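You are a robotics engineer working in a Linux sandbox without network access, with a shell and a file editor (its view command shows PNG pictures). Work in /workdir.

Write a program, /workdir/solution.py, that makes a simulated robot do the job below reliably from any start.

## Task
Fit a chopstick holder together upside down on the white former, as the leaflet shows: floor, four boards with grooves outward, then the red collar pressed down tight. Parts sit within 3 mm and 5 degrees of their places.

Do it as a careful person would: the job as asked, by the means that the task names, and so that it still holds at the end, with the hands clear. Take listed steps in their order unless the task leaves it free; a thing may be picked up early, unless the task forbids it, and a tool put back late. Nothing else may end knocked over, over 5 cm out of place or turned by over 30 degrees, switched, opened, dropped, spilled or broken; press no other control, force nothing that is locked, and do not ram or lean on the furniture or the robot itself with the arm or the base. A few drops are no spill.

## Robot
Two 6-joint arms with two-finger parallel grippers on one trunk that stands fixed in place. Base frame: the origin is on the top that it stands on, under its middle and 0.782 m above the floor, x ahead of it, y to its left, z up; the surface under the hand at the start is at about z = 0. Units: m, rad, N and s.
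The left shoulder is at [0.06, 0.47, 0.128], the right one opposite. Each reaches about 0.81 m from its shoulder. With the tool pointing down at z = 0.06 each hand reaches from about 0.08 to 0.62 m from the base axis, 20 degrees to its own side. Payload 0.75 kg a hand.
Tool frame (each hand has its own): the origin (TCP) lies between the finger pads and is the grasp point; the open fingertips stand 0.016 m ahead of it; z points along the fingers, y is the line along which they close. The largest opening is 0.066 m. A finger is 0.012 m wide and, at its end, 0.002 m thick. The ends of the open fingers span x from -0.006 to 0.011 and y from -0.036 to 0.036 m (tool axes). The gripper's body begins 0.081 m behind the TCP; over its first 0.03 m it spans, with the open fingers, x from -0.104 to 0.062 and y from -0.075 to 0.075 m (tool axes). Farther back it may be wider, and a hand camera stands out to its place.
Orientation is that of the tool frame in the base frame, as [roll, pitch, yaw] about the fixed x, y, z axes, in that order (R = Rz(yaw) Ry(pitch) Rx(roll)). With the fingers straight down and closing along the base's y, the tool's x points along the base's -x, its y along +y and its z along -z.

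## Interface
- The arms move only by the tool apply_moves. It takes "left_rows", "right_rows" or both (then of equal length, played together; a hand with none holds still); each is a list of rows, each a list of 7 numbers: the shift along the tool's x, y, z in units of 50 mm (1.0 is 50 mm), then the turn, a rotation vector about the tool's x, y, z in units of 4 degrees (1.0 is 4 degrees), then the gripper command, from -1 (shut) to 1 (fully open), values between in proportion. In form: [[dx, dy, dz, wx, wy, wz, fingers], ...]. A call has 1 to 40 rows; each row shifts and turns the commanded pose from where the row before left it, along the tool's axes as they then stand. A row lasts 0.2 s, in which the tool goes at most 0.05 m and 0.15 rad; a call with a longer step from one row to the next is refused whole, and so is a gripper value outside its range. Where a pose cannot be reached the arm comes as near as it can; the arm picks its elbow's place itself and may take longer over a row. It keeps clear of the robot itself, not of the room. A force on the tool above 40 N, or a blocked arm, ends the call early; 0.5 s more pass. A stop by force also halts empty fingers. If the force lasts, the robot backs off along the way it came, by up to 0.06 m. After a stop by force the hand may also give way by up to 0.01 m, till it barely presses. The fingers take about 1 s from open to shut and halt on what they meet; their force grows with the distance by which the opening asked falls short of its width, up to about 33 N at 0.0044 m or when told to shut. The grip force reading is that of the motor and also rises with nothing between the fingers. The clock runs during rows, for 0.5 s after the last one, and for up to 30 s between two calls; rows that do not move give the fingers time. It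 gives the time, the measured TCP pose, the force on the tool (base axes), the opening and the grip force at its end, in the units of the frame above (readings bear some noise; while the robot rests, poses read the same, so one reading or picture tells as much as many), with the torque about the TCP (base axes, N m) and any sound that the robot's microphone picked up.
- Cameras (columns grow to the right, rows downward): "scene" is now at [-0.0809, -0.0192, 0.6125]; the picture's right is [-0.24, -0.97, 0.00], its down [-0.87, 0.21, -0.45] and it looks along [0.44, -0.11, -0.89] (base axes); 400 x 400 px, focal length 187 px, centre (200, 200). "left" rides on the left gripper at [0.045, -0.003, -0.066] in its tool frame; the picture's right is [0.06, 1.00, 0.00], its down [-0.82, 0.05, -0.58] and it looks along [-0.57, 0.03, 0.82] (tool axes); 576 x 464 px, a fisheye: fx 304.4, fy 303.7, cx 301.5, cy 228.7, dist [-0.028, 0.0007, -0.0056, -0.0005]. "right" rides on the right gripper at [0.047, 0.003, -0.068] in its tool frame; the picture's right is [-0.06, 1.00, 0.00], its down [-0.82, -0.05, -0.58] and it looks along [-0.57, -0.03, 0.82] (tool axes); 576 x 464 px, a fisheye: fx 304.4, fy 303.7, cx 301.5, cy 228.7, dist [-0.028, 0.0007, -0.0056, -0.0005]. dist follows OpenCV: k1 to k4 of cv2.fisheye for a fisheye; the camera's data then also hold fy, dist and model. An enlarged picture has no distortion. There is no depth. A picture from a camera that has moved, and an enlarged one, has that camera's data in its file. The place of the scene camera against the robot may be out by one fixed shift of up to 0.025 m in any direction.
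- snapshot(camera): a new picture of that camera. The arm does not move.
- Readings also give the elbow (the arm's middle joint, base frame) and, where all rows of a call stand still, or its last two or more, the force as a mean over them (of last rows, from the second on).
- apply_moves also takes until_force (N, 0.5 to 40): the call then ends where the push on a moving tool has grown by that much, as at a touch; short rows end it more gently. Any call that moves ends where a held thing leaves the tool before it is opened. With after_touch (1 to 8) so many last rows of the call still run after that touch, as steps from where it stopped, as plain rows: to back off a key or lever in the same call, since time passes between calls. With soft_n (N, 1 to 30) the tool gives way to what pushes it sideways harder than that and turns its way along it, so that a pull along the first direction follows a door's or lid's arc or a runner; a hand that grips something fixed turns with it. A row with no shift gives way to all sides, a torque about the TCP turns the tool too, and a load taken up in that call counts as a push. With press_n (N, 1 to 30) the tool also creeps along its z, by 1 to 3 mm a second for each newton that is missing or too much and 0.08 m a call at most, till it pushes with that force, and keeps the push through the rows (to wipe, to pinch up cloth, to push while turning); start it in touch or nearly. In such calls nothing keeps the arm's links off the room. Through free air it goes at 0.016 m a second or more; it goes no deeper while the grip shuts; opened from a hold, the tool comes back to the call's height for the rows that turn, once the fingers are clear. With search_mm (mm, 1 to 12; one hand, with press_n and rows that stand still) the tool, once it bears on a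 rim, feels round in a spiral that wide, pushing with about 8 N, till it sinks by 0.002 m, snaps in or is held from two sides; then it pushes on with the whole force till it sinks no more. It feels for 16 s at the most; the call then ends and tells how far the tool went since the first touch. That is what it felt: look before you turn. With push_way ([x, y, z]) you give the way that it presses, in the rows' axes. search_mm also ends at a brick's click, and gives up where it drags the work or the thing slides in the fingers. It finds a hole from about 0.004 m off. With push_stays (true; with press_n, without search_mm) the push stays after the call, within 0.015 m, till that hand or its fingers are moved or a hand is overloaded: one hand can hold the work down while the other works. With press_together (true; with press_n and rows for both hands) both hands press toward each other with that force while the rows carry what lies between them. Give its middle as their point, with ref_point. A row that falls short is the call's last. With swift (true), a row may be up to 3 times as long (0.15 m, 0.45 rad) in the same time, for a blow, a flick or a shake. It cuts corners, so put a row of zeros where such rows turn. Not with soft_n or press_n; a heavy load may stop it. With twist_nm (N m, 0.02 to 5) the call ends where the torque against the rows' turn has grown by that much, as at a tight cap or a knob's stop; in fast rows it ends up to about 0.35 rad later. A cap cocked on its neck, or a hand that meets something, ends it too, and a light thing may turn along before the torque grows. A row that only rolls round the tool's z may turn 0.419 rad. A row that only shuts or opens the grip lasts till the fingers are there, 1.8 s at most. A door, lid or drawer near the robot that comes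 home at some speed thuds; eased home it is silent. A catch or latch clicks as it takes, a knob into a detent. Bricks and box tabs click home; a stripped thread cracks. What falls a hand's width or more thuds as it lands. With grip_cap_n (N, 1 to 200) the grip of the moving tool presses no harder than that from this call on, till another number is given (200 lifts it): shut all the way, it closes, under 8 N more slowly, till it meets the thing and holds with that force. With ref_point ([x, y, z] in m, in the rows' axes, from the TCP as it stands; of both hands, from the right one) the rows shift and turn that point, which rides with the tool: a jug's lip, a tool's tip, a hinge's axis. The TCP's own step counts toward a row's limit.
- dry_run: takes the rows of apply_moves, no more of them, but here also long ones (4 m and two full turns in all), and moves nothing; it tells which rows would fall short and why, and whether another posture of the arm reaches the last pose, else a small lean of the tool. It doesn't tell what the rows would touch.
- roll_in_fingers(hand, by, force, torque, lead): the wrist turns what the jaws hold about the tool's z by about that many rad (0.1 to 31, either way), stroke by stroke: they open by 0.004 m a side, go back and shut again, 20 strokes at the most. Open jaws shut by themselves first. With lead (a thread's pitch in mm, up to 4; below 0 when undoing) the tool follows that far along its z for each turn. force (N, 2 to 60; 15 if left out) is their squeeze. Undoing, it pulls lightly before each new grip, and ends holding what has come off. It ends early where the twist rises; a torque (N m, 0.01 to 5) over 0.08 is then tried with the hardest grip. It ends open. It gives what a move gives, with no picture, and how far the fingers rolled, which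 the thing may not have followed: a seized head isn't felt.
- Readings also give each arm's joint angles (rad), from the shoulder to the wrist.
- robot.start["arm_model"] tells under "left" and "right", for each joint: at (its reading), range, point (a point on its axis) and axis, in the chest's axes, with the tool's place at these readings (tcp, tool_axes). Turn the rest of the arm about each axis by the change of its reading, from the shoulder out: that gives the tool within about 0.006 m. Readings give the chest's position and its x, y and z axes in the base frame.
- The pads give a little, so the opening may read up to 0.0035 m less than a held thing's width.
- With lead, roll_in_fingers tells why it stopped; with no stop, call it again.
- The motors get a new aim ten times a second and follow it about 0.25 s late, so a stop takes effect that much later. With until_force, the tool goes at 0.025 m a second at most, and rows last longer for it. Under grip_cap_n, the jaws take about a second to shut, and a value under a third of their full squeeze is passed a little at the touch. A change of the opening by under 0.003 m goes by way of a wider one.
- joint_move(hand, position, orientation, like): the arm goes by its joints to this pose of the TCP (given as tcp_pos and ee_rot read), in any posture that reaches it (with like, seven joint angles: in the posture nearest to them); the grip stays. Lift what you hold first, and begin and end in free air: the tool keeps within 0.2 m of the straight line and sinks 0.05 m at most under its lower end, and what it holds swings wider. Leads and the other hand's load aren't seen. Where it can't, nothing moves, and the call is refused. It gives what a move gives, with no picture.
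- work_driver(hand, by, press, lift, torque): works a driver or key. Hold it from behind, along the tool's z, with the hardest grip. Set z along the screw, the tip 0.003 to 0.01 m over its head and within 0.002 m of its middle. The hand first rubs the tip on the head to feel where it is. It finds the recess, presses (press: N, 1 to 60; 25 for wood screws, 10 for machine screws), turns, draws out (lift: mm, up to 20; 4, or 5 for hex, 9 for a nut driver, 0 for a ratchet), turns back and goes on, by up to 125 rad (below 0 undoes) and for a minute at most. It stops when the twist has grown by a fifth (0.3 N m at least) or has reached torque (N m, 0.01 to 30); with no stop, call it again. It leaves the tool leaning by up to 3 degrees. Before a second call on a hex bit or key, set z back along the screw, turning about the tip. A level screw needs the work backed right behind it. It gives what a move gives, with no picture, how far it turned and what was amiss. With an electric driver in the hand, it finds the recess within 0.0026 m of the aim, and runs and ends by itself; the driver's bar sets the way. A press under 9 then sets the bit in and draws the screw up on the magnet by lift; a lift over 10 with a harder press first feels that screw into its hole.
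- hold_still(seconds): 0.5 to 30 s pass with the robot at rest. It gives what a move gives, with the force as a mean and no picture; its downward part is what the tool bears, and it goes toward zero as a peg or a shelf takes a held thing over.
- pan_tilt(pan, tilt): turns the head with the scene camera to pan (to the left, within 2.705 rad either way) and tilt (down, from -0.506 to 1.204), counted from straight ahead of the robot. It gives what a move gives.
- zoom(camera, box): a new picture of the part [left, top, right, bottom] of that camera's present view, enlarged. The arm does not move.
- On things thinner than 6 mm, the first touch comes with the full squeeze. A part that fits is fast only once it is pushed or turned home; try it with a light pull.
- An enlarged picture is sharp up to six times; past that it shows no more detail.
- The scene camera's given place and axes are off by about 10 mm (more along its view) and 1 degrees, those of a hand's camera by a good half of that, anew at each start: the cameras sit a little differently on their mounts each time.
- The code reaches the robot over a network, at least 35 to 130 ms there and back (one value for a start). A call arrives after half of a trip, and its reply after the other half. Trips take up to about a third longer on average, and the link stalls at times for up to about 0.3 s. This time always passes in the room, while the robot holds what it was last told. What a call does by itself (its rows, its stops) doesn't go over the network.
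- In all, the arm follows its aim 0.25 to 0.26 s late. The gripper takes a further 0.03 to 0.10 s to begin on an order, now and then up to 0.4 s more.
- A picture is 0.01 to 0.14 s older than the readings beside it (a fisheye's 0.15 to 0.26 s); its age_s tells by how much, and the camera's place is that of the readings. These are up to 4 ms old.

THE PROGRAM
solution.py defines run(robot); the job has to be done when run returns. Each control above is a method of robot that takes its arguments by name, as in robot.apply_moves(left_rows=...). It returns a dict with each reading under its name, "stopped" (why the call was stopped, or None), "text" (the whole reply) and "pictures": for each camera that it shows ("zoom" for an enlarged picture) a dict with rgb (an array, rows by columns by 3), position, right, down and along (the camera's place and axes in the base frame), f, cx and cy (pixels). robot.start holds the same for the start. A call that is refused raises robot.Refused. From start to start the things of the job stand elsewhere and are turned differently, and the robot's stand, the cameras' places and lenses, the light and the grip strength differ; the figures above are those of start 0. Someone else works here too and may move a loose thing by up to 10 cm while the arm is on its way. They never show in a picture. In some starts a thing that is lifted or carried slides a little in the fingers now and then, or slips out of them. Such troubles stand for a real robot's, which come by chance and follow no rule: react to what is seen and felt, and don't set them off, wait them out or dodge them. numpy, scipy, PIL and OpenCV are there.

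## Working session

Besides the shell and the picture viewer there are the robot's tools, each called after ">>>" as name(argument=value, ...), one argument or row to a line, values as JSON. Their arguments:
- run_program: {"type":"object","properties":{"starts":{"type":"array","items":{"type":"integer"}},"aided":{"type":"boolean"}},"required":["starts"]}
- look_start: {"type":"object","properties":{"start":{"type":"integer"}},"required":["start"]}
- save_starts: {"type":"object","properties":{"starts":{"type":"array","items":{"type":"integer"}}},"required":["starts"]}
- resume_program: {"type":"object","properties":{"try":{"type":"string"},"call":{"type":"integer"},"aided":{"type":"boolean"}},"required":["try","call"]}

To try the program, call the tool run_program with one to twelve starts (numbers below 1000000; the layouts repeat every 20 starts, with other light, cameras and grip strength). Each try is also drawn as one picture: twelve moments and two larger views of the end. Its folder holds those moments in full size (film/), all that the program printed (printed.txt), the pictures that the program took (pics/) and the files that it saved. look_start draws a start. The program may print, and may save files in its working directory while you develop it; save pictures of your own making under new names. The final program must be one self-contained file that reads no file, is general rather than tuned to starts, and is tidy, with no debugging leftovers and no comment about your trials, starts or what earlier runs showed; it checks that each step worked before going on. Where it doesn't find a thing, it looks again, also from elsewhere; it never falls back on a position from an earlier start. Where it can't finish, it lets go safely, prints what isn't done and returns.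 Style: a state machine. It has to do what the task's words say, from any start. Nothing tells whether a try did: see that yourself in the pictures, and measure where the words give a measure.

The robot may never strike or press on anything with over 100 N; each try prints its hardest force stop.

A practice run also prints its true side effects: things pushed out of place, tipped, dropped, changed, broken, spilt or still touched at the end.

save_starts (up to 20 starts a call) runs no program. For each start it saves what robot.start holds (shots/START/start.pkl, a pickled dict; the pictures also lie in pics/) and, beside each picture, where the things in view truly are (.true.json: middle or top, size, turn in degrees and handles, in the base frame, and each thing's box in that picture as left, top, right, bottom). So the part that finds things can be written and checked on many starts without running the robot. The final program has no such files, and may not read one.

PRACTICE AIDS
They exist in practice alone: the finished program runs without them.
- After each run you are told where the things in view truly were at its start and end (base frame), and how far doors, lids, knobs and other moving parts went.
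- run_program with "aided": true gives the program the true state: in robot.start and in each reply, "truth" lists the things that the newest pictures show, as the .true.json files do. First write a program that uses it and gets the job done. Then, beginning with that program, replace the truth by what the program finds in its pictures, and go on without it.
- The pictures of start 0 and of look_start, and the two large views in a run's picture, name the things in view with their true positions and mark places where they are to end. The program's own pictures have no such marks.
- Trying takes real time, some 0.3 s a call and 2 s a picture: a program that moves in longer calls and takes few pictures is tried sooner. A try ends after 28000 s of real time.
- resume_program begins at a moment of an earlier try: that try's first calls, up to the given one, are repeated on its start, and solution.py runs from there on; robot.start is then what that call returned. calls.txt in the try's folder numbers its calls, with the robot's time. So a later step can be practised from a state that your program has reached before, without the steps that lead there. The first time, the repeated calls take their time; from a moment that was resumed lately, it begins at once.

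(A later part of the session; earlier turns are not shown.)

```bash
cd /workdir && sed -n 330,821p src/70_job.py
```

```text
                    and (hold.can_place or self.exchange(kind, hold, others))):
                yield hold, T

    def ways_to_push(self, part):
        """Pushes along the part's own axes as (merit, arm, first and last pose); tipping it is best."""
        shape, others = part.kind.shape, self.obstacles(part)
        points, middle = apply(part.pose, shape.points), apply(part.pose, shape.middle)
        height = max(points[:, 2].min() + 2 * MM, middle[2] + 0.15 * np.ptp(points[:, 2]) - 2 * MM)
        for axis, side, arm in product(range(3), (1, -1), self.arms):
            way = side * part.pose[:3, axis] * (1, 1, 0)
            if norm(way) < 0.6:
                continue
            way /= norm(way)
            back = ((points[points[:, 2] > height - 3 * MM] - middle) @ way).min() - 15 * MM
            merit = (min(shape.gap(shift(*way * 0.035) @ part.pose, others), 0.03)
                     + 0.04 * (axis == shape.thin_axis))
            for yaw in np.arctan2(way[1], way[0]) + np.arange(4) * np.pi / 2:
                tools = [shift(*middle[:2] + way[:2] * s, height) @ turn("z", yaw) @ fingers_at((0, 0, 0), 0)
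                         for s in (back, back + 0.04)]
                if self.has_room(arm, 0, tools, others, 1 * MM):
                    yield merit, arm, *tools

    @staticmethod
    def stand_off(part, hold):
        """The shift from the grip to where the fingertips are just clear of the part."""
        tool = part.pose @ hold.tool
        depth = apply(part.pose, part.kind.shape.points)[:, 2].max() - apply(tool, FINGERTIP)[2]
        if part.odd:
            return shift(*-tool[:3, 2] * (np.clip(depth, 0, 0.015) + 0.008))
        return shift(z=np.clip(depth, 0, 0.05) + 0.008)

    def way_out(self, arm, part, hold):
        """Where the hand comes from: above or, to get in under the other hand, along its own length."""
        return -(part.pose @ hold.tool)[:3, 2] if part.odd and self.other(arm).load else UP

    def hover(self, arm, part, hold, others):
        """Go near the grip and look at the part from there; false if it is the other way round."""
        near, way = self.stand_off(part, hold) @ part.pose @ hold.tool, self.way_out(arm, part, hold)
        arm.fingers = hold.opening
        if way is UP:
            arm.travel(shift(*way * 0.037) @ near)
        else:
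            arm.travel(shift(*way * 0.09) @ near)
            arm.move(shift(*way * 0.025) @ near, step=10 * MM)
        fit = self.sight(arm, part.kind.shape, part.pose, spread(7, 6 if part.odd else [2.5, 2.5, 4]), others)
        part.pose = self.right_way_round(part.kind, fit, others)
        return alike(part.pose, fit.pose)

    def take(self, arm, part, hold, others):
        """Come down on the part by sight and grip it."""
        shape, T = part.kind.shape, part.pose
        stand_off, way = self.stand_off(part, hold), self.way_out(arm, part, hold)
        for _ in range(3):
            goal = stand_off @ T @ hold.tool
            arm.move(shift(*way * max(0, (arm.pose - goal)[:3, 3] @ way)) @ goal, goal, step=12 * MM)
            arm.settle(goal)
            T = self.sight(arm, shape, T, spread(2, 1.5), others).pose
            if arm.off(stand_off @ T @ hold.tool, [FINGERTIP]) < 2 * MM:
                break
        for _ in range(2):
            arm.move(T @ hold.tool, step=6 * MM)
            arm.settle(T @ hold.tool, tries=4)
            T = self.sight(arm, shape, T, spread(2, 1.5), others).pose
            if apart(arm.pose, T @ hold.tool) < 3.5 * MM:
                break
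        else:
            raise Trouble("the fingers did not get round the part")
        in_hand = inv(arm.pose) @ T
        arm.grip(0)
        if not -4.5 * MM < arm.opening - hold.width < 2.5 * MM:
            arm.grip(hold.opening)
            raise Trouble("the fingers did not shut on the part")
        arm.load = Load(shape, hold, in_hand, T)

    @staticmethod
    def let_go(arm):
        arm.grip(arm.load.hold.opening)
        arm.load = None
        arm.rise(0.03, 8 * MM)

    def withdraw(self, arm):
        """Open the hand and take it away from a board that the other one holds."""
        arm.load = None
        arm.grip(WIDEST)
        arm.move(arm.pose @ shift(z=-0.05), step=10 * MM)
        arm.move(shift(y=0.08 if arm is self.left else -0.08, z=0.04) @ arm.pose)
        self.park(arm)

    def transport(self, arm, T):
        """Carry an upright load straight to a pose where the way is free, else over the top."""
        load, goal, others = arm.load, arm.holding(T), self.obstacles()
        way = arm.line(arm.pose, goal, 0.02)
        if tilt_of(arm.load_pose) < 20 * DEG and all(
                min(HAND.gap(P, others), load.shape.gap(P @ load.in_hand, others)) > 10 * MM for P in way):
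            arm.take_aim()
            arm.move(*way)
        else:
            arm.travel(goal)

    def align(self, arm, place, points):
        """Bring the load to a place in the former's frame by sight; returns the former as last seen."""
        former = self.locate(arm)
        for allowed in (0.9, 1.1, 1.4, 1.8, 2.2):
            arm.bring(former @ place, points)
            former = self.locate(arm)
            if arm.off(arm.holding(former @ place), apply(arm.load.in_hand, points)) < allowed * MM:
                return former
        raise Trouble("the part would not line up with its place")

    def set_upright(self, arm, place):
        """Stand the board on the former's plate and let go once it is seen to be down and plumb."""
        miss = np.ones(6)
        for slack in (1, 1, 1.3, 1.6, 2):
            if miss[2] > 3 * MM:
                former = self.align(arm, place @ shift(0.5 * MM, 0, 0.014), BOARD_ENDS)
            else:
                arm.bring(former @ place @ shift(z=0.004), BOARD_ENDS)
            arm.carry(former @ place @ shift(-0.3 * MM, 0, -1.5 * MM), step=2 * MM)
            former = self.locate(arm)
            miss = to_twist(inv(former @ place) @ arm.load_pose)
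            if (np.abs(miss) < slack * spread([2, 1.2, 1.5], [1, 0.9, 2])).all():
                seen = inv(former) @ arm.load_pose
                self.let_go(arm)
                return seen
        raise Trouble("the board would not stand")

    def next_for_load(self, arm):
        if not arm.load.hold.can_place:
            return State.HAND_OVER
        return {FLOOR: State.PLACE_FLOOR, COLLAR: State.PLACE_COLLAR}.get(arm.load.shape, State.PLACE_BOARD)

    # ------------------------------------------------------------ the states

    def calibrate(self):
        rig, calibration = self.rig, self.rig.calibration
        fit = self.find_former()
        if not self.calibrated:
            calibration.set_former(self.former)
            rig.learn("former", fit)
        for arm in (arm for arm in (self.right, self.left) if arm not in self.calibrated):
            count = 0
            for distance, yaw, lean, side in CALIBRATION_VIEWS[arm.name]:
                goal = arm.raised(shift(*apply(self.former, (0, 0, 0.08))) @ turn("z", yaw * DEG)
                                  @ turn("x", side * DEG) @ turn("y", -lean * DEG) @ DOWN
                                  @ shift(0.04, 0, -distance))
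                if not arm.reaches(goal):
                    continue
                arm.travel(goal)
                fingers = finger_shape(arm.opening)
                view = rig.look(arm.name, np.r_[apply(self.former, FORMER.points),
                                                apply(goal, fingers.points)], 0.12)
                if count < 2:
                    fit = view.find(fingers, rig.tool_in(view), spread(7, 1))
                    if fit.support > 0.75:
                        rig.learn("fingers", fit)
                rig.mask_fingers(view)
                guesses = view.scan(FORMER, np.eye(4), yaw_of(self.former) + np.arange(-12, 13, 6) * DEG, 2)
                fit = best(view.find(FORMER, T, spread(7, [3, 3, 4])) for T in guesses + [self.former])
                if fit.support > 0.75:
                    rig.learn("former", fit)
                    self.former, count = calibration.former, count + 1
            if count < 2:
                raise Trouble(f"the {arm.name} hand's camera does not see the former")
            self.calibrated.add(arm)
            self.park(arm)
        return State.SURVEY

    def survey(self):
        """Find the loose parts; if one that is needed next is missing, look for it from near by."""
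        needed = [step.kind for step in self.steps if step.seen is None]
        self.park(*self.arms)
        self.last_views = [self.rig.look("scene", spot, 0.31) for spot in BENCH_SPOTS]
        self.first_views = self.first_views or self.last_views
        self.loose = []
        for kind, view in product(dict.fromkeys(needed), self.last_views):
            if len(self.found(kind)) < needed.count(kind):
                self.search_trays(kind, view)
        if len(self.found(needed[0])) < needed.count(needed[0]):
            self.search_bench(needed[0])
        if not self.found(needed[0]):
            self.doubted, self.dropped = [], False
            raise Trouble(f"the {self.step.name} is not to be seen", weight=5)
        return State.PICK

    def pick(self):
        parts = self.found(self.step.kind)
        if not parts:
            return State.SURVEY
        parts = [part for part in parts if part.odd] or parts
        for gap in (-0.5 * MM, -4 * MM):
            ways = [(part, *way) for part in parts
                    for way in islice(self.ways_to_take(part, gap), 1 + 4 * len(self.failed))]
            if ways:
                break
        if not ways or parts[0].odd and len(self.failed) > 2:
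            return State.PUSH_FREE

        def rank(way):
            part, hold, T = way
            tool, patience = T @ hold.tool, 1 if part.odd else 2
            same = sum(alike(tool, tried) for tried in self.failed)
            similar = sum(apart(tool, tried) < 0.03 and abs(tool[:3, 1] @ tried[:3, 1]) > 0.9 for tried in self.failed)
            return same // patience, similar // patience, part.kind.holds.index(hold), T[0, 3]

        part, hold, T = min(ways, key=rank)
        arm, others = self.rig.arms[hold.hand], self.obstacles(part)
        self.failed.append(T @ hold.tool)
        self.park(self.other(arm))
        part.pose = T
        self.doubted.append(T)
        as_expected = self.hover(arm, part, hold, others)
        self.doubted = []
        if not as_expected:
            return State.PICK
        self.take(arm, part, hold, others)
        self.loose.remove(part)
        self.failed, self.retries = [], 0
        arm.rise(0.045, 8 * MM)
        self.measure_load(arm)
        return self.next_for_load(arm)

    def push_free(self):
        """Tip or slide a part that no hand can grip toward open space, with shut fingertips."""
        part = max(self.found(self.step.kind), key=lambda part: part.odd)
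        push = max(self.ways_to_push(part), key=lambda push: push[0], default=None)
        if not push:
            raise Trouble(f"no hand can get at the {self.step.name}", weight=4)
        _, arm, begin, end = push
        self.failed = []
        self.park(self.other(arm))
        arm.grip(0.5 * MM)
        arm.travel(shift(z=0.025) @ begin)
        arm.settle(shift(z=0.025) @ begin)
        arm.move(begin, end, step=4 * MM)
        raise Trouble(f"the {self.step.name} could not be gripped and was pushed aside")

    def hand_over(self):
        """Pass a board that cannot be placed as it is held to the other hand."""
        giver, taker = self.arms if self.left.load else self.arms[::-1]
        kind = self.step.kind
        for _ in range(3):
            held = replace(giver.load.hold, tool=inv(giver.load.in_hand))
            stage, hold = self.exchange(kind, held, self.obstacles()) or (None, None)
            if not hold and held.can_place:
                return State.PLACE_BOARD
            if not hold:
                self.put_down(giver)
                raise Trouble("there is no room to pass the board on")
            if alike(giver.load_pose, stage) and tilt_of(inv(stage) @ giver.load_pose) < 3 * DEG:
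                break
            self.transport(giver, stage)
            self.measure_load(giver)
        part = Loose(kind, giver.load_pose, not hold.can_place)
        others = [(finger_shape(giver.opening), giver.pose)]
        if not self.hover(taker, part, hold, others):
            raise Trouble("the board's grooves are on its other side")
        self.take(taker, part, hold, others)
        self.withdraw(giver)
        self.measure_load(taker)
        if taker is self.left and self.retries:
            self.retries = 0
            return State.REVIEW
        return self.next_for_load(taker)

    def place_floor(self):
        arm, step = self.right, self.step
        arm.travel(arm.holding(self.former @ shift(z=0.03) @ step.seat))
        former = self.align(arm, shift(z=0.009) @ step.seat, [(0, 0, 0)])
        fingertips = apply(inv(arm.load.in_hand), finger_shape(0).pieces[0])[:, 2].min()
        arm.carry(former @ shift(z=max(0, 0.5 * MM - fingertips)) @ step.seat, step=3 * MM)
        seen = inv(self.locate(arm)) @ arm.load_pose
        if norm(seen[:2, 3]) > 1.8 * MM:
            raise Trouble("the floor's hole is not over the pin")
        self.let_go(arm)
        step.seen = step.seat
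        return State.REVIEW

    def place_board(self):
        """Carry the board round the former to its side and stand it in the slot."""
        arm, step = self.right, self.step
        held = inv(self.former) @ arm.load_pose
        begin, end = ((np.arctan2(T[1, 3], T[0, 3]) - np.pi / 4) % (2 * np.pi) + np.pi / 4
                      for T in (held, step.seat))
        begin = np.clip(begin, 80 * DEG, 380 * DEG)
        orbit = [self.former @ beside_former(azimuth, 0.095, 0.05) @ turn("y", -14 * DEG)
                 for azimuth in np.linspace(begin, end, int(abs(begin - end) / 0.22) + 2)]
        place = beside_former(end, 32.7 * MM) @ turn("y", -0.6 * DEG)
        entry = shift(*orbit[0][:3, 3]) @ turn("z", yaw_of(arm.load_pose))
        if norm(held[:2, 3]) > 0.08:
            self.transport(arm, entry)
        arm.carry(entry, *orbit)
        self.measure_load(arm)
        arm.carry(self.former @ place @ shift(0.012, 0, 0.024), step=10 * MM)
        step.seen = self.set_upright(arm, place)
        for board in self.boards:
            board.pushes = 0
        return State.REVIEW

    def place_collar(self):
        """Slide the collar down over the boards; its dipped side first draws in any that stand off."""
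        arm, step = self.right, self.collar
        x, y = sum(board.seat[:2, 0] * board.stands_off for board in self.boards)

        def at(offset, z, dip):
            return (shift(x * offset * MM, y * offset * MM, z * MM)
                    @ from_twist(np.array([0, 0, 0, -y, x, 0]) * dip * DEG) @ pose(step.seat[:3, :3]))

        arm.travel(arm.holding(self.former @ at(0, 158, 0)))
        former = self.align(arm, at(6, 148, 9), [(0, 0, 0)])
        arm.bring(former @ at(6, 135, 9), [(0, 0, 0)])
        arm.carry(former @ at(-1.5, 135, 9), former @ at(-1.5, 128, 4), step=2 * MM)
        for place in (at(-1, 122, 0), at(0, 110, 0), at(0, 85, 0), at(0, 68, 0)):
            arm.carry(former @ place, step=3 * MM)
            former = self.locate(arm)
            seen = inv(former) @ arm.load_pose
            if seen[2, 3] > place[2, 3] + 5 * MM or tilt_of(seen) > 5 * DEG:
                self.put_down(arm)
                raise Trouble("the collar caught on a board")
        arm.carry(former @ shift(z=2 * MM) @ step.seat, step=2 * MM)
        self.let_go(arm)
        step.seen = step.seat
        return State.REVIEW

    def review(self):
        """Look down on the former and see where each part is; that decides what comes next."""
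        unseen = [step for step in self.steps if step.seen is not None or step is self.step and self.dropped]
        if self.floor in unseen and self.boards[0] in unseen:
            unseen.remove(self.floor)
        for eye in REVIEW_EYES:
            view = self.view_from(self.right, apply(self.former, eye), apply(self.former, square(58, 130)))
            fit = view and view.find(FORMER, self.former, spread([1.2, 1.2, 0.5], [0.2, 0.2, 0.6]),
                                     self.assembly()[1:])
            if not fit or fit.support < 0.45:
                raise Trouble("the former is not where it was")
            self.former_seen = fit.pose if apart(fit.pose, self.former) < 4 * MM else self.former
            unseen = [step for step in unseen if not self.sees_in_place(view, step)]
            if not unseen:
                break
        for step in (step for step in unseen if step.seen is not None):
            step.seen, step.pushes, self.lost_at = None, 0, self.former[:2, 3]
        self.dropped = bool(unseen)
        if self.collar.seen is None and self.board_to_lean():
            return State.LEAN_BOARD
        if self.left.load:
            return State.HAND_OVER
        return State.SURVEY if self.dropped else State.PICK if self.step else State.GAUGE_COLLAR

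    def sees_in_place(self, view, step):
        """Note the part's pose if the picture shows it in its place, or so that a push gets it there."""
        shape, seat = step.kind.shape, self.former_seen @ step.seat
        others = self.assembly(self.former_seen, but=step)
        if step.kind.is_board:
            fit = best(view.find(shape, seat @ turn("y", lean * DEG), spread([0.4, 1.5, 1], [0.5, 2, 0.7]),
                                 others, (0, 0, 0)) for lean in (0, 3, 9, 15, 21))
        elif step is self.collar:
            fit = best(view.find(shape, shift(z=z * MM) @ seat, spread([0.7, 0.7, 4], 2), others) for z in (0, 10))
        else:
            fit = view.find(shape, seat, spread([0.8, 0.8, 1.5], 3), others)
        miss = to_twist(inv(seat) @ fit.pose)
        limits = spread([3, 3, 20], 8) if step is self.collar else spread(3, [4, 25 if step.kind.is_board else 4, 4])
        red, _, blue = np.median(view.colours(apply(fit.pose, step.kind.top)), axis=0)
        if fit.support < 0.62 or red < 1.4 * blue or (np.abs(miss) > limits).any():
            return False
        step.seen = step.seat @ from_twist(miss)
        return True

    def board_to_lean(self):
        """A board that stands off, wide ones first; one that keeps standing upright is left to the collar."""
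        for board, opposite in zip(self.boards[::-1], (self.boards[k] for k in (2, 3, 0, 1))):
            if board.stands_off and board.pushes < (8 if board.miss[4] > 4.5 * DEG or opposite.stands_off else 3):
                return board
        return None

    def lean_board(self):
        """Push the board against the former with shut fingertips, and leave it slowly."""
        arm, board = self.right, self.board_to_lean()
        board.pushes += 1

        def at(lean):
            edge = apply(self.former_seen @ board.seat @ turn("y", lean), (BOARD_THICKNESS / 2, 0, 0.109))
            return shift(*edge) @ turn("z", yaw_of(self.former @ board.seat)) @ fingers_at((10.2, 0, -8), 0)

        lean = board.miss[4]
        arm.grip(0.5 * MM)
        arm.travel(at(lean + 5 * DEG))
        arm.settle(at(lean + 5 * DEG), within=1 * MM)
        arm.move(*map(at, np.linspace(lean + 2 * DEG, -0.8 * DEG, 4)), step=1 * MM, rest=2)
        arm.move(at(1.3 * DEG), step=0.25 * MM)
        arm.move(at(5 * DEG), step=0.7 * MM)
        arm.move(shift(z=0.04) @ at(8 * DEG))
        return State.REVIEW

    def gauge_collar(self):
        """Measure the collar's height from the side; it is pressed till it is tight."""
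        arm, collar, seen = self.right, self.collar, []
        for azimuth in (250, 270, 290):
            goal = self.former @ turn("z", azimuth * DEG) @ fingers_at((130, 0, 155), 35)
            if not arm.reaches(goal):
                continue
            arm.travel(goal)
            view = self.hand_view(arm, apply(self.former, FORMER.points), 0.03)
            former = view.find(FORMER, self.former, spread(2, [0.4, 0.4, 0.6]), self.assembly()[1:])
            fit = view.find(COLLAR, former.pose @ collar.seat, spread([0.01, 0.01, 4], 1.5),
                            self.assembly(former.pose, but=collar))
            if min(former.support, fit.support) > 0.6:
                seen.append(to_twist(inv(former.pose @ collar.seat) @ fit.pose))
        if not seen:
            raise Trouble("the collar is not to be seen from the side")
        collar.seen = collar.seat @ from_twist(np.median(seen, axis=0))
        tight = collar.seated and collar.miss[2] < (0.5 if collar.pushes else 0.1) * MM
        return State.FINISH if tight or collar.pushes == len(PRESS_FORCES) else State.PRESS_COLLAR

    def press_collar(self):
        """Straddle the boards and press on both sides of the collar, while the head watches it sink."""
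        arm, collar = self.right, self.collar
        seat, most_force = self.former @ collar.seat, PRESS_FORCES[collar.pushes]
        touch = (self.former @ shift(z=collar.seen[2, 3] + COLLAR_HEIGHT)
                 @ turn("z", (270, 180)[collar.pushes % 2] * DEG) @ fingers_at((0, 0, 0), 0))
        others = self.assembly(but=collar) + [(HAND, shift(z=z) @ touch) for z in (0, 0.02)]
        stroke = np.clip(0.9 * MM, collar.miss[2] - 1 * MM, collar.miss[2] - 0.2 * MM)
        collar.pushes += 1

        def height():
            view = self.rig.look("scene", apply(seat, COLLAR.points), 0.02)
            return apply(view.find(COLLAR, seat, spread([0.01, 0.01, 4], 1.5), others).pose, COLLAR.middle)[2]

        arm.travel(shift(z=0.06) @ touch)
        arm.settle(shift(z=0.06) @ touch)
        arm.move(shift(z=0.016) @ touch, step=6 * MM, rest=8)
        idle, tight = arm.reading("ft_force")[2], height() - stroke
        arm.move(shift(z=0.006) @ touch, step=3 * MM)
        for _ in range(50):
            arm.send([shift(z=-0.8 * MM) @ arm.aim], rest=4)
            if height() < tight or arm.reading("ft_force")[2] - idle > most_force:
                break
        arm.move(shift(z=0.07) @ touch, step=6 * MM)
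        return State.REVIEW

    def recover(self):
        """Find out what the hands still hold, get them into free air, and go on from there."""
        for arm in self.arms:
            if arm.load and arm.opening < arm.load.hold.width - 8 * MM:
                self.lost_at = apply(arm.load_pose, arm.load.shape.middle)[:2]
                arm.load, self.dropped = None, True
        self.retries += 1
        for arm, other in (self.arms, self.arms[::-1]):
            if other.load and apart(arm.pose, other.pose) < 0.12:
                self.withdraw(arm)
        for arm in sorted(self.arms, key=lambda arm: -arm.pose[2, 3]):
            if not arm.load:
                self.park(arm)
                arm.grip(WIDEST)
        if len(self.calibrated) < 2:
            return State.CALIBRATE
        for arm in (arm for arm in self.arms if arm.load):
            if self.retries > (4 if self.step.kind.is_board else 2):
                self.put_down(arm)
                break
            arm.rise(0.03, 5 * MM)
            self.measure_load(arm)
            return State.HAND_OVER if self.step.kind.is_board and self.retries > 1 else self.next_for_load(arm)
        with suppress(Trouble):
            self.find_former()
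        self.loose = []
        return State.REVIEW

    def put_down(self, arm):
        """Put the load back where it was taken; a board that was passed over goes on the ledge."""
        load = arm.load
        self.retries = 0
        place = load.origin
        if arm is self.right and load.shape in (NARROW, WIDE) and tilt_of(place) < 30 * DEG:
            place = self.former @ beside_former(-np.pi / 2, 57 * MM)
        arm.travel(arm.holding(shift(z=0.03) @ place))
        arm.bring(shift(z=0.022) @ place, [(0, 0, 0)])
        arm.carry(place, step=4 * MM)
        self.let_go(arm)

    def finish(self):
        for arm in (self.right, self.left):
            for action in (self.put_down, self.let_go, self.park, self.park):
                try:
                    if arm.load or action == self.park:
                        action(arm)
                except self.faults as trouble:
                    print(f"Trouble while clearing the {arm.name} hand: {trouble}")
        undone = [step.name for step in self.steps if not step.seated]
        print(f"Not in place: {', '.join(undone)}." if undone else "The holder is fitted together.")


def run(robot):
    Job(robot).run()
```

```bash
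cd /workdir && cat src/30_vision.py; cat dev/case.py dev/conf.py
```

```text
# ---------------------------------------------------------------- fitting edge models to pictures

def half_spaces(corners):
    return np.unique(np.round(ConvexHull(corners).equations, 8), axis=0)


class Shape:
    """A thing's edges and dark lines as sample points, and its volume as convex pieces."""

    def __init__(self, edges, lines=(), pieces=(), spacing=2 * MM):
        points, ways, dark, owner = [], [], [], []
        for k, (a, b) in enumerate(np.array(list(edges) + list(lines), float)):
            count = max(1, round(norm(b - a) / spacing))
            for s in (np.arange(count) + 0.5) / count:
                points.append(a + s * (b - a))
                ways.append((b - a) / count)
                dark.append(k >= len(edges))
                owner.append(k)
        self.points, self.ways = np.array(points), np.array(ways)
        self.dark, self.owner = np.array(dark), np.array(owner)
        self.pieces = [np.array(p, float) for p in pieces]
        self.planes = [half_spaces(p) for p in self.pieces]
        self.middle = (self.points.min(0) + self.points.max(0)) / 2
        self.thin_axis = np.ptp(self.points, axis=0).argmin()
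        self.area = np.sort(np.ptp(self.points, axis=0))[1:].prod()

    def hides(self, points, eye, margin=-0.2 * MM):
        """Which of the points (in this shape's frame) the shape covers, seen from the eye."""
        hidden = np.zeros(len(points), bool)
        for planes in self.planes:
            a = points @ planes[:, :3].T + planes[:, 3] - margin
            b = planes[:, :3] @ eye + planes[:, 3] - margin
            t = a / np.where(a == b, 1e-12, a - b)
            enter = np.where((a > 0) & (b <= 0), t, 0).max(1)
            leave = np.where((a <= 0) & (b > 0), t, 1).min(1)
            hidden |= ~((a > 0) & (b > 0)).any(1) & (enter < leave)
        return hidden

    def distance(self, points):
        """About how near the nearest of the points (in this shape's frame) comes; below 0 inside."""
        return min((planes[:, :3] @ points.T + planes[:, 3:]).max(0).min() for planes in self.planes)

    def gap(self, T, others):
        """The room between this shape, at this pose, and the nearest of the (shape, pose) pairs."""
        return min(min(self.distance(apply(inv(T) @ P, other.points)),
                       other.distance(apply(inv(P) @ T, self.points))) for other, P in others)


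class Fit:
    """Where a shape was found: its pose, the share of its edges that match, and the pose's weight."""

    def __init__(self, view, in_camera, support, information, shown):
        self.view, self.in_camera = view, in_camera
        self.support, self.information, self.shown = support, information, shown

    @property
    def pose(self):
        return self.view.pose @ self.in_camera


def best(fits):
    return max(fits, key=lambda fit: fit.support)


class View:
    """A pinhole picture with the camera's pose."""

    BINS = 8

    def __init__(self, picture, camera_pose, camera="scene", joints=None):
        self.camera, self.joints = camera, joints
        self.rgb = np.asarray(picture["rgb"], np.uint8)
        self.f = picture["f"]
        self.centre = np.array([picture["cx"], picture["cy"]]) - 0.5
        self.pose = camera_pose
        self.size = np.array(self.rgb.shape[1::-1])
        self.smooth = cv2.GaussianBlur(self.rgb.astype(np.float32), (0, 0), 1.0)
        blacked_out = cv2.blur(self.smooth.max(2), (25, 25)) < 7
        self.masked = cv2.dilate(blacked_out.astype(np.uint8), np.ones((45, 45)))
        self._edges = None
        self._maps = {}

    def pixels(self, in_camera):
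        return in_camera[..., :2] / np.maximum(in_camera[..., 2:], 1e-3) * self.f + self.centre

    def project(self, points):
        return self.pixels(apply(inv(self.pose), points))

    def on_level(self, pixels, z):
        """The points at height z that the pixels show."""
        pixels = np.atleast_2d(pixels)
        rays = np.c_[(pixels - self.centre) / self.f, np.ones(len(pixels))] @ self.pose[:3, :3].T
        return self.pose[:3, 3] + rays * (z - self.pose[2, 3]) / np.minimum(rays[:, 2:], -1e-3)

    def mask(self, corners, margin=5):
        """Leave out the part of the picture that a convex body covers."""
        hull = cv2.convexHull(np.clip(self.project(corners), -3e4, 3e4).astype(np.int32))
        cv2.fillConvexPoly(self.masked, hull, 1)
        cv2.polylines(self.masked, [hull], True, 1, 2 * margin)
        self._edges, self._maps = None, {}

    def free(self, pixels):
        inside = ((pixels > 4) & (pixels < self.size - 5)).all(-1)
        u = np.clip(pixels, 0, self.size - 1).astype(int)
        return inside & (self.masked[u[..., 1], u[..., 0]] == 0)

    def colours(self, points):
        u = np.clip(self.project(points).round(), 0, self.size - 1).astype(int)
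        return self.smooth[u[:, 1], u[:, 0]] + 1

    def edges(self):
        """For each edge direction, how strong an edge lies at each pixel (half size)."""
        if self._edges is None:
            tone = np.log(self.smooth + 30)
            gx, gy = cv2.Sobel(tone, -1, 1, 0), cv2.Sobel(tone, -1, 0, 1)
            xx, yy, xy = (cv2.GaussianBlur(cv2.transform(a, np.ones((1, 3))), (0, 0), 1.0)[::2, ::2]
                          for a in (gx * gx, gy * gy, gx * gy))
            power = np.hypot(xx - yy, 2 * xy)
            angle = 0.5 * np.arctan2(2 * xy, xx - yy)
            strength = power / (0.7 * cv2.dilate(power, np.ones((3, 3))) + 0.3 * power
                                + max(8 * np.median(power), 0.01))
            self._edges = []
            for k in range(self.BINS):
                off = np.abs(wrap(angle - k * np.pi / self.BINS, np.pi))
                layer = (strength * np.clip((26 * DEG - off) / (12 * DEG), 0, 1)).astype(np.float32)
                layer[self.masked[::2, ::2] > 0] = 0.2
                layer[[0, -1]] = layer[:, [0, -1]] = 0.2
                self._edges.append(layer)
        return self._edges

    def ignore_edges_of(self, earlier):
        """Search only among the edges that an earlier picture from the same place does not have."""
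        self._edges = [np.maximum(new - 1.5 * cv2.dilate(old, np.ones((3, 3))), 0)
                       for new, old in zip(self.edges(), earlier.edges())]
        self._maps = {}

    def edge_maps(self, reach):
        """For each edge direction, how strong an edge lies within reach of a pixel (half size)."""
        if reach not in self._maps:
            width = 2 * int(reach / 4) + 1
            self._maps[reach] = np.array([
                cv2.GaussianBlur(cv2.dilate(layer, np.ones((width, width))), (0, 0), reach / 4)
                for layer in self.edges()])
        return self._maps[reach]

    def normals(self, T, points, ways):
        u = self.pixels(apply(T, points))
        along = self.pixels(apply(T, points + ways)) - u
        length = np.maximum(norm(along, axis=1), 1e-6)
        return u, np.c_[-along[:, 1], along[:, 0]] / length[:, None], length

    def jacobian(self, T, points, normals):
        """How far each point moves across its edge, in pixels, for a twist of the shape."""
        c = apply(T, points)
        g = np.c_[normals, -(normals * c[:, :2]).sum(1) / c[:, 2]] * self.f / c[:, 2:] @ T[:3, :3]
        return np.c_[g, np.cross(points, g)]

    def visible(self, shape, T, others, most, anywhere=False):
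        """Indices of about evenly spaced sample points that the camera can see."""
        eye = inv(T)[:3, 3]
        u, _, length = self.normals(T, shape.points, shape.ways)
        index = np.flatnonzero(self.free(u) | anywhere)
        index = index[~shape.hides(shape.points[index], eye)]
        for other, other_pose in others:
            M = inv(other_pose) @ self.pose @ T
            index = index[~other.hides(apply(M, shape.points[index]), apply(M, eye), 0.0)]
        run = np.cumsum(length[index])
        if len(index) == 0:
            return index
        marks = np.linspace(0, run[-1], int(min(most, run[-1] / 4)) + 2)[1:-1]
        return index[np.unique(np.searchsorted(run, marks))]

    def search(self, shape, T, sigma, pivot, others):
        """Random search, coarse to fine, for the poses whose edges lie best on the picture's."""
        index = self.visible(shape, T, others, 130)
        if len(index) < 12:
            return []
        rng = np.random.default_rng(0)
        T = T @ shift(*pivot)
        points, ways = shape.points[index] - pivot, shape.ways[index]
        J = self.jacobian(T, points, self.normals(T, points, ways)[1]) * sigma
        gain, axes = np.linalg.eigh(J.T @ J / len(J))
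        gain = np.maximum(gain, 0)
        both = np.r_[points, points + ways].T.astype(np.float32)

        def score(x, reach):
            R = T[:3, :3] @ Rotation.from_rotvec(x[:, 3:] * sigma[3:]).as_matrix()
            c = (R.reshape(-1, 3).astype(np.float32) @ both).reshape(len(x), 3, -1)
            c += apply(T, x[:, :3] * sigma[:3])[:, :, None].astype(np.float32)
            p = c[:, :2] * (np.float32(self.f / 2) / np.maximum(c[:, 2:], np.float32(1e-3)))
            u, along = p[..., :len(points)], p[..., len(points):] - p[..., :len(points)]
            k = np.rint(np.arctan2(along[:, 0], -along[:, 1]) * (self.BINS / np.pi)).astype(np.int32)
            maps = self.edge_maps(reach)
            col = np.clip(u[:, 0] + np.float32(self.centre[0] / 2 + 0.5), 0, maps.shape[2] - 1)
            row = np.clip(u[:, 1] + np.float32(self.centre[1] / 2 + 0.5), 0, maps.shape[1] - 1)
            hits = maps[k % self.BINS, row.astype(np.int32), col.astype(np.int32)]
            return hits.mean(1) - 0.003 * (x ** 2).sum(1)

        reaches = [r for r in (24, 16, 10) if r < 0.6 * np.sqrt(gain.sum())] + [6, 6, 4, 3, 2]
        count = int(np.clip(40 * np.prod(np.sqrt(1 + 6 * gain / reaches[0] ** 2)), 600, 8000))
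        x = rng.normal(size=(count, 6))
        x[0] = 0
        merit = score(x, reaches[0])
        for reach, keep in zip(reaches, np.geomspace(60, 6, len(reaches)).astype(int)):
            x = x[np.argsort(-merit)[:keep]]
            for size in (0.3, 0.15):
                steps = rng.normal(size=(keep, 24, 6)) / np.sqrt(4 + gain / (size * reach) ** 2) @ axes.T
                steps[:, 0] = 0
                tried = x[:, None] + steps
                merits = score(tried.reshape(-1, 6), reach).reshape(keep, -1)
                x, merit = tried[np.arange(keep), merits.argmax(1)], merits.max(1)
        return [T @ from_twist(v * sigma) @ shift(*-pivot) for v in x[np.argsort(-merit)[:3]]]

    def edge_offsets(self, u, normals, dark, reach):
        """The distance from each pixel, across its edge, to the likeliest edge, and its contrast."""
        k = np.arange(-reach - 4, reach + 5, dtype=np.float32)
        along = np.c_[normals[:, 1], -normals[:, 0]]
        profile = 0
        for side in (-3, -1.5, 0, 1.5, 3):
            grid = ((u + side * along)[:, None] + normals[:, None] * k[:, None]).astype(np.float32)
            profile = profile + cv2.remap(self.smooth, grid, None, cv2.INTER_LINEAR,
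                                          borderMode=cv2.BORDER_REPLICATE) / 5
        grey = profile.mean(2)
        step = norm(profile[:, 4:-2] - profile[:, 2:-4], axis=2)
        dip = np.maximum((grey[:, 6:] + grey[:, :-6]) / 2 - grey[:, 3:-3], 0)
        g = np.where(dark[:, None], 1.5 * dip, step)
        a, b, c = g[:, :-2], g[:, 1:-1], g[:, 2:]
        contrast = b / (grey[:, 4:-4] + 30)
        liking = contrast / (contrast + 0.06) * np.exp(-0.5 * (k[4:-4] / reach / 0.7) ** 2)
        liking = liking * ((b >= a) & (b >= c))
        best = np.arange(len(u)), liking.argmax(1)
        a, b, c = a[best], b[best], c[best]
        offsets = k[4:-4][best[1]] + np.clip((a - c) / np.minimum(2 * (a - 2 * b + c), -1e-6), -1, 1)
        return offsets, contrast[best] * (liking[best] > 0)

    def refine(self, shape, T, expected, sigma, pivot, others):
        """Robust least squares on sub-pixel edges."""
        to_pivot = np.eye(6)
        to_pivot[:3, 3:] = np.cross(pivot, np.eye(3))
        prior = to_pivot / sigma[:, None]
        for reach, scale in ((5, 2.0), (4, 1.4), (3, 1.0), (3, 0.8), (3, 0.8)):
            index = self.visible(shape, T, others, 400)
            if len(index) < 12:
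                return Fit(self, T, 0.0, np.zeros((6, 6)), 0.0)
            points = shape.points[index]
            u, normals, _ = self.normals(T, points, shape.ways[index])
            offsets, contrast = self.edge_offsets(u, normals, shape.dark[index], reach)
            trust = np.clip(contrast / 0.025 - 0.4, 0, 1)
            J = self.jacobian(T, points, normals)
            away = to_twist(shift(*-pivot) @ inv(expected) @ T @ shift(*pivot)) / sigma
            step = np.zeros(6)
            for _ in range(4):
                weight = trust / (1 + ((offsets - J @ step) / scale) ** 2) ** 2
                information = J.T @ (J * weight[:, None]) / 2
                step = np.linalg.solve(information + prior.T @ prior,
                                       J.T @ (weight * offsets) / 2 - prior.T @ away)
            T = T @ from_twist(step)
        support = np.mean(trust * np.exp(-0.5 * (offsets - J @ step) ** 2))
        area = cv2.contourArea(cv2.convexHull(u.astype(np.float32))) * (apply(T, shape.middle)[2] / self.f) ** 2
        return Fit(self, T, support, information, area / shape.area)

    def find(self, shape, expected, sigma, others=(), pivot=None):
        """Fit the shape near its expected pose; others are (shape, pose) that may cover it."""
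        pivot = shape.middle if pivot is None else np.array(pivot, float)
        expected = inv(self.pose) @ expected
        starts = self.search(shape, expected, sigma, pivot, others) + [expected]
        return best(self.refine(shape, T, expected, sigma, pivot, others) for T in starts)

    def shows_lines(self, shape, T, others=()):
        """Whether the shape's dark lines are where this pose has them."""
        T = inv(self.pose) @ T
        index = self.visible(shape, T, others, 400)
        index = index[shape.dark[index]]
        if len(index) == 0:
            return False
        u, normals, _ = self.normals(T, shape.points[index], shape.ways[index])
        offsets, contrast = self.edge_offsets(u, normals, shape.dark[index], 3)
        return np.mean((contrast > 0.08) & (np.abs(offsets) < 2)) > 0.5

    def scan(self, shape, resting, yaws, count=4, step=5 * MM):
        """Likely poses of a shape that rests anywhere in the picture, at any of these yaws."""
        found = []
        tile = self.size[0] / 3
        for corner in np.ndindex(3, 3):
            level = apply(resting, shape.middle)
            middle = self.on_level((np.array(corner) + 0.5) * tile, level[2])[0]
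            pitch = step * self.f / norm(middle - self.pose[:3, 3])
            if pitch < 1.5:
                continue
            grid = np.mgrid[0:tile:pitch, 0:tile:pitch].reshape(2, -1).T + np.array(corner) * tile
            spots = self.on_level(grid, level[2])
            moves = ((spots - middle) @ self.pose[:3, :3]).astype(np.float32)
            maps = self.edge_maps(min((4, 6, 10, 16, 24), key=lambda reach: abs(reach - 1.4 * pitch)))
            for yaw in yaws:
                turned = turn("z", yaw) @ shift(*-level) @ resting
                T = inv(self.pose) @ shift(*middle) @ turned
                index = self.visible(shape, T, (), 70, anywhere=True)
                u, normals, _ = self.normals(T, shape.points[index], shape.ways[index])
                if len(index) < 12 or np.linalg.eigvalsh(np.cov(u.T))[0] < (1.3 * pitch) ** 2:
                    continue
                k = np.rint(np.arctan2(normals[:, 1], normals[:, 0]) * self.BINS / np.pi).astype(int)
                u = self.pixels(apply(T, shape.points[index]).astype(np.float32) + moves[:, None])
                u = np.clip(u / 2 + 0.5, 0, maps.shape[1] - 1).astype(np.int32)
                merit = maps[k % self.BINS, u[..., 1], u[..., 0]].sum(1) / max(len(index), 30)
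                found += [(merit[i], spots[i], shift(*spots[i]) @ turned) for i in np.argsort(-merit)[:12]]
        kept = []
        for _, spot, T in sorted(found, key=lambda entry: -entry[0]):
            if len(kept) < count and all(norm(spot - other) > 25 * MM for other, _ in kept):
                kept.append((spot, T))
        return [T for _, T in kept]

    def templates(self, shape):
        """A flat shape seen from all sides: its turn in the camera's axes, and edge points and ways."""
        faces = [turn("y", side * np.pi / 2) for side in (1, -1)] if shape.dark.any() else [np.eye(4)]
        aspects = [turn("x", slant * DEG) @ turn("z", side) @ face for face in faces
                   for slant in (0, 25, 40, 52, 62, 70)
                   for side in np.linspace(0, 2 * np.pi, 1 + int(0.3 * slant), endpoint=False)]
        turns, points, ways = [], [], []
        for aspect in aspects:
            index = np.resize(self.visible(shape, shift(z=0.4) @ aspect @ shift(*-shape.middle), (), 56, True), 56)
            for spin in np.arange(0, 360, 9) * DEG:
                turns.append((turn("z", spin) @ aspect)[:3, :3])
                points.append((shape.points[index] - shape.middle) @ turns[-1].T)
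                ways.append(shape.ways[index] @ turns[-1].T)
        return np.array(turns), np.array(points), np.array(ways)

    def sweep(self, shape, count=30, step=5 * MM):
        """Likely poses of a shape that lies, stands or leans anywhere on the bench, as (worth, pose)."""
        turns, points, ways = self.templates(shape)
        breadth = np.linalg.det(points[..., :2].swapaxes(1, 2) @ points[..., :2]) ** 0.1
        found, tile = [], self.size[0] / 5
        for corner in np.ndindex(5, 5):
            middle = (np.array(corner) + 0.5) * tile
            toward = self.turned_toward(middle)
            up = self.pose[2, :3] @ toward
            if up[2] > -0.4:
                continue
            distances = (0.008 - (points @ up).min(1) - self.pose[2, 3]) / up[2]
            placed = points + distances[:, None, None] * (0, 0, 1)
            u = self.pixels(placed @ toward.T)
            along = self.pixels((placed + ways) @ toward.T) - u
            k = np.rint(np.arctan2(along[..., 0], -along[..., 1]) * self.BINS / np.pi).astype(int)
            pitch = step * self.f / distances.mean()
            maps = self.edge_maps(min((4, 6, 10, 16, 24), key=lambda reach: abs(reach - 1.4 * pitch)))
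            pad = maps.shape[1]
            maps = np.pad((200 * maps).astype(np.uint8), ((0, 0), (pad, pad), (pad, pad)))
            spots = np.mgrid[0:tile:pitch, 0:tile:pitch].reshape(2, -1).T + np.array(corner) * tile
            bases = (np.rint(spots / 2).astype(int) + pad) @ (1, 3 * pad)
            offsets = np.rint((u - middle) / 2).astype(int) @ (1, 3 * pad) + k % self.BINS * maps[0].size
            merit = sum(maps.take(column[:, None] + bases).astype(np.uint16) for column in offsets.T)
            worth = (merit.max(1) - merit.mean() / 2) * breadth
            for i in np.argsort(worth)[-60:]:
                T = pose(self.turned_toward(spots[merit[i].argmax()])) @ pose(turns[i], (0, 0, distances[i]))
                found.append((worth[i], self.pose @ T))
        kept = []
        for worth, T in sorted(found, key=lambda entry: -entry[0]):
            near = [P for _, P in kept if apart(P, T) < 25 * MM]
            if len(kept) < count and len(near) < 6 and all(angle_between(P, T) > 25 * DEG for P in near):
                kept.append((worth, T))
        return [(worth, T @ shift(*-shape.middle)) for worth, T in kept]

    def turned_toward(self, pixel):
        """The camera's axes, turned so as to look through this pixel."""
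        x, y = (pixel - self.centre) / self.f
        return (turn("y", np.arctan(x)) @ turn("x", -np.arctan2(y, np.hypot(x, 1))))[:3, :3]
"""case.py RUN SURVEYPIC(-1 last) name x y z"""
from conf import *
log=load(sys.argv[1]); sv=[i for i,e in enumerate(log) if e['tag']=='survey' and log[i-1]['tag']!='survey']
i=int(sys.argv[2]); i=sv[i] if i<0 else i; kind=K[sys.argv[3]]; shape=kind.shape; c=np.array(sys.argv[4:7],float)
print([(t['centre'],t['tilt']) for k in range(3) for t in log[i+k]['truth'] if norm(t['centre']-c)<.02][:1])
ims=[];labs=[];k=i
while k<len(log) and log[k]['tag']=='survey':
    e=log[k]; v=view_of(e); u=v.project(c)
    fs=[f for f in e['fits'] if getattr(lib,f['shape']) is shape and norm(apply(f['pose']@f['in_camera'],shape.middle)-c)<.04]
    if v.free(u[None])[0]:
        print(k,e['cam'],(e['pose'][:3,3]*1e3).round(),len(e['fits']),['%.2f/%dmm/t%d/s%.0f'%(f['support'],norm(apply(f['pose']@f['in_camera'],shape.middle)-c)*1e3,np.degrees(tilt_of(f['pose']@f['in_camera'])),f['sigma'][0]*1e3) for f in sorted(fs,key=lambda f:-f['support'])[:4]])
        im=cv2.resize(v.rgb,None,fx=3,fy=3)
        if fs: im=draw(v,shape,max(fs,key=lambda f:f['support'])['in_camera'],s=3,most=50)
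        h=int(3*v.f*.11/norm(c-v.pose[:3,3])); p=(u*3).astype(int); ims.append((-len(fs),k,np.pad(im,((h,h),(h,h),(0,0)))[p[1]:p[1]+2*h,p[0]:p[0]+2*h]))
    k+=1
ims=sorted(sorted(ims,key=lambda x:x[:2])[:4],key=lambda x:x[1]); mont([x[2] for x in ims],4,290,labels=[str(x[1]) for x in ims])
"""second-view fits on saved surveys: from the scene's fits vs. a fresh sweep"""
from odd3 import *
def hand(e):
    v=view_of(e); P=e['pose']@inv(e['mounts'][e['cam']]@from_twist(e['x'][Calibration.PARTS[e['cam']]][-6:]))
    for piece in finger_shape(e['state'][e['cam']+'_opening']).pieces: v.mask(apply(P,piece))
    return v
def allcases():
    yield from cases()
    log=load('025_start208'); yield '025_start208',log,12,129,'narrow',dict(centre=[.185,.17,.074],tilt=19)
if __name__=='__main__':
 for n,(run,log,i0,i,name,t) in enumerate(c for c in allcases() if c[0][:3]>='024'):
    if n%2!=int(sys.argv[1]): continue
    kind=K[name]; shape=kind.shape; c=np.array(t['centre']); ks=[]; k=i
    while k<len(log) and log[k]['tag']=='survey':
        if log[k]['cam']!='scene' and (abs(view_of(log[k]).project(c)-288)<110).all(): ks.append(k)
        k+=1
    if not ks: continue
    j=setup(log,i0,i); fits=[f for f in j.likely_fits(kind,j.last_views) if norm(apply(f.pose,shape.middle)-c)<.05]
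    for k in ks[:2]:
        v=hand(log[k]); out=[]
        for seconds in ([v.find(shape,f.pose,spread(9,8),j.obstacles()) for f in fits[:8]],[f for f in j.likely_fits(kind,[v]) if norm(apply(f.pose,shape.middle)-c)<.05]):
            seconds=sorted([f for f in seconds if f.shown>.25],key=lambda f:-f.support)[:2]
            out.append(' '.join('%.2f/sh%.2f/%dmm/t%d/ag%.2f'%(f.support,f.shown,norm(apply(f.pose,shape.middle)-c)*1e3,np.degrees(tilt_of(f.pose)),fits[0].view.find(shape,f.pose,spread(2.5,1),j.obstacles()).support if fits else 0) for f in seconds))
        print(run[:3],run[-3:],k,name,'t%d'%t['tilt'],' | '.join(out),flush=True)
```

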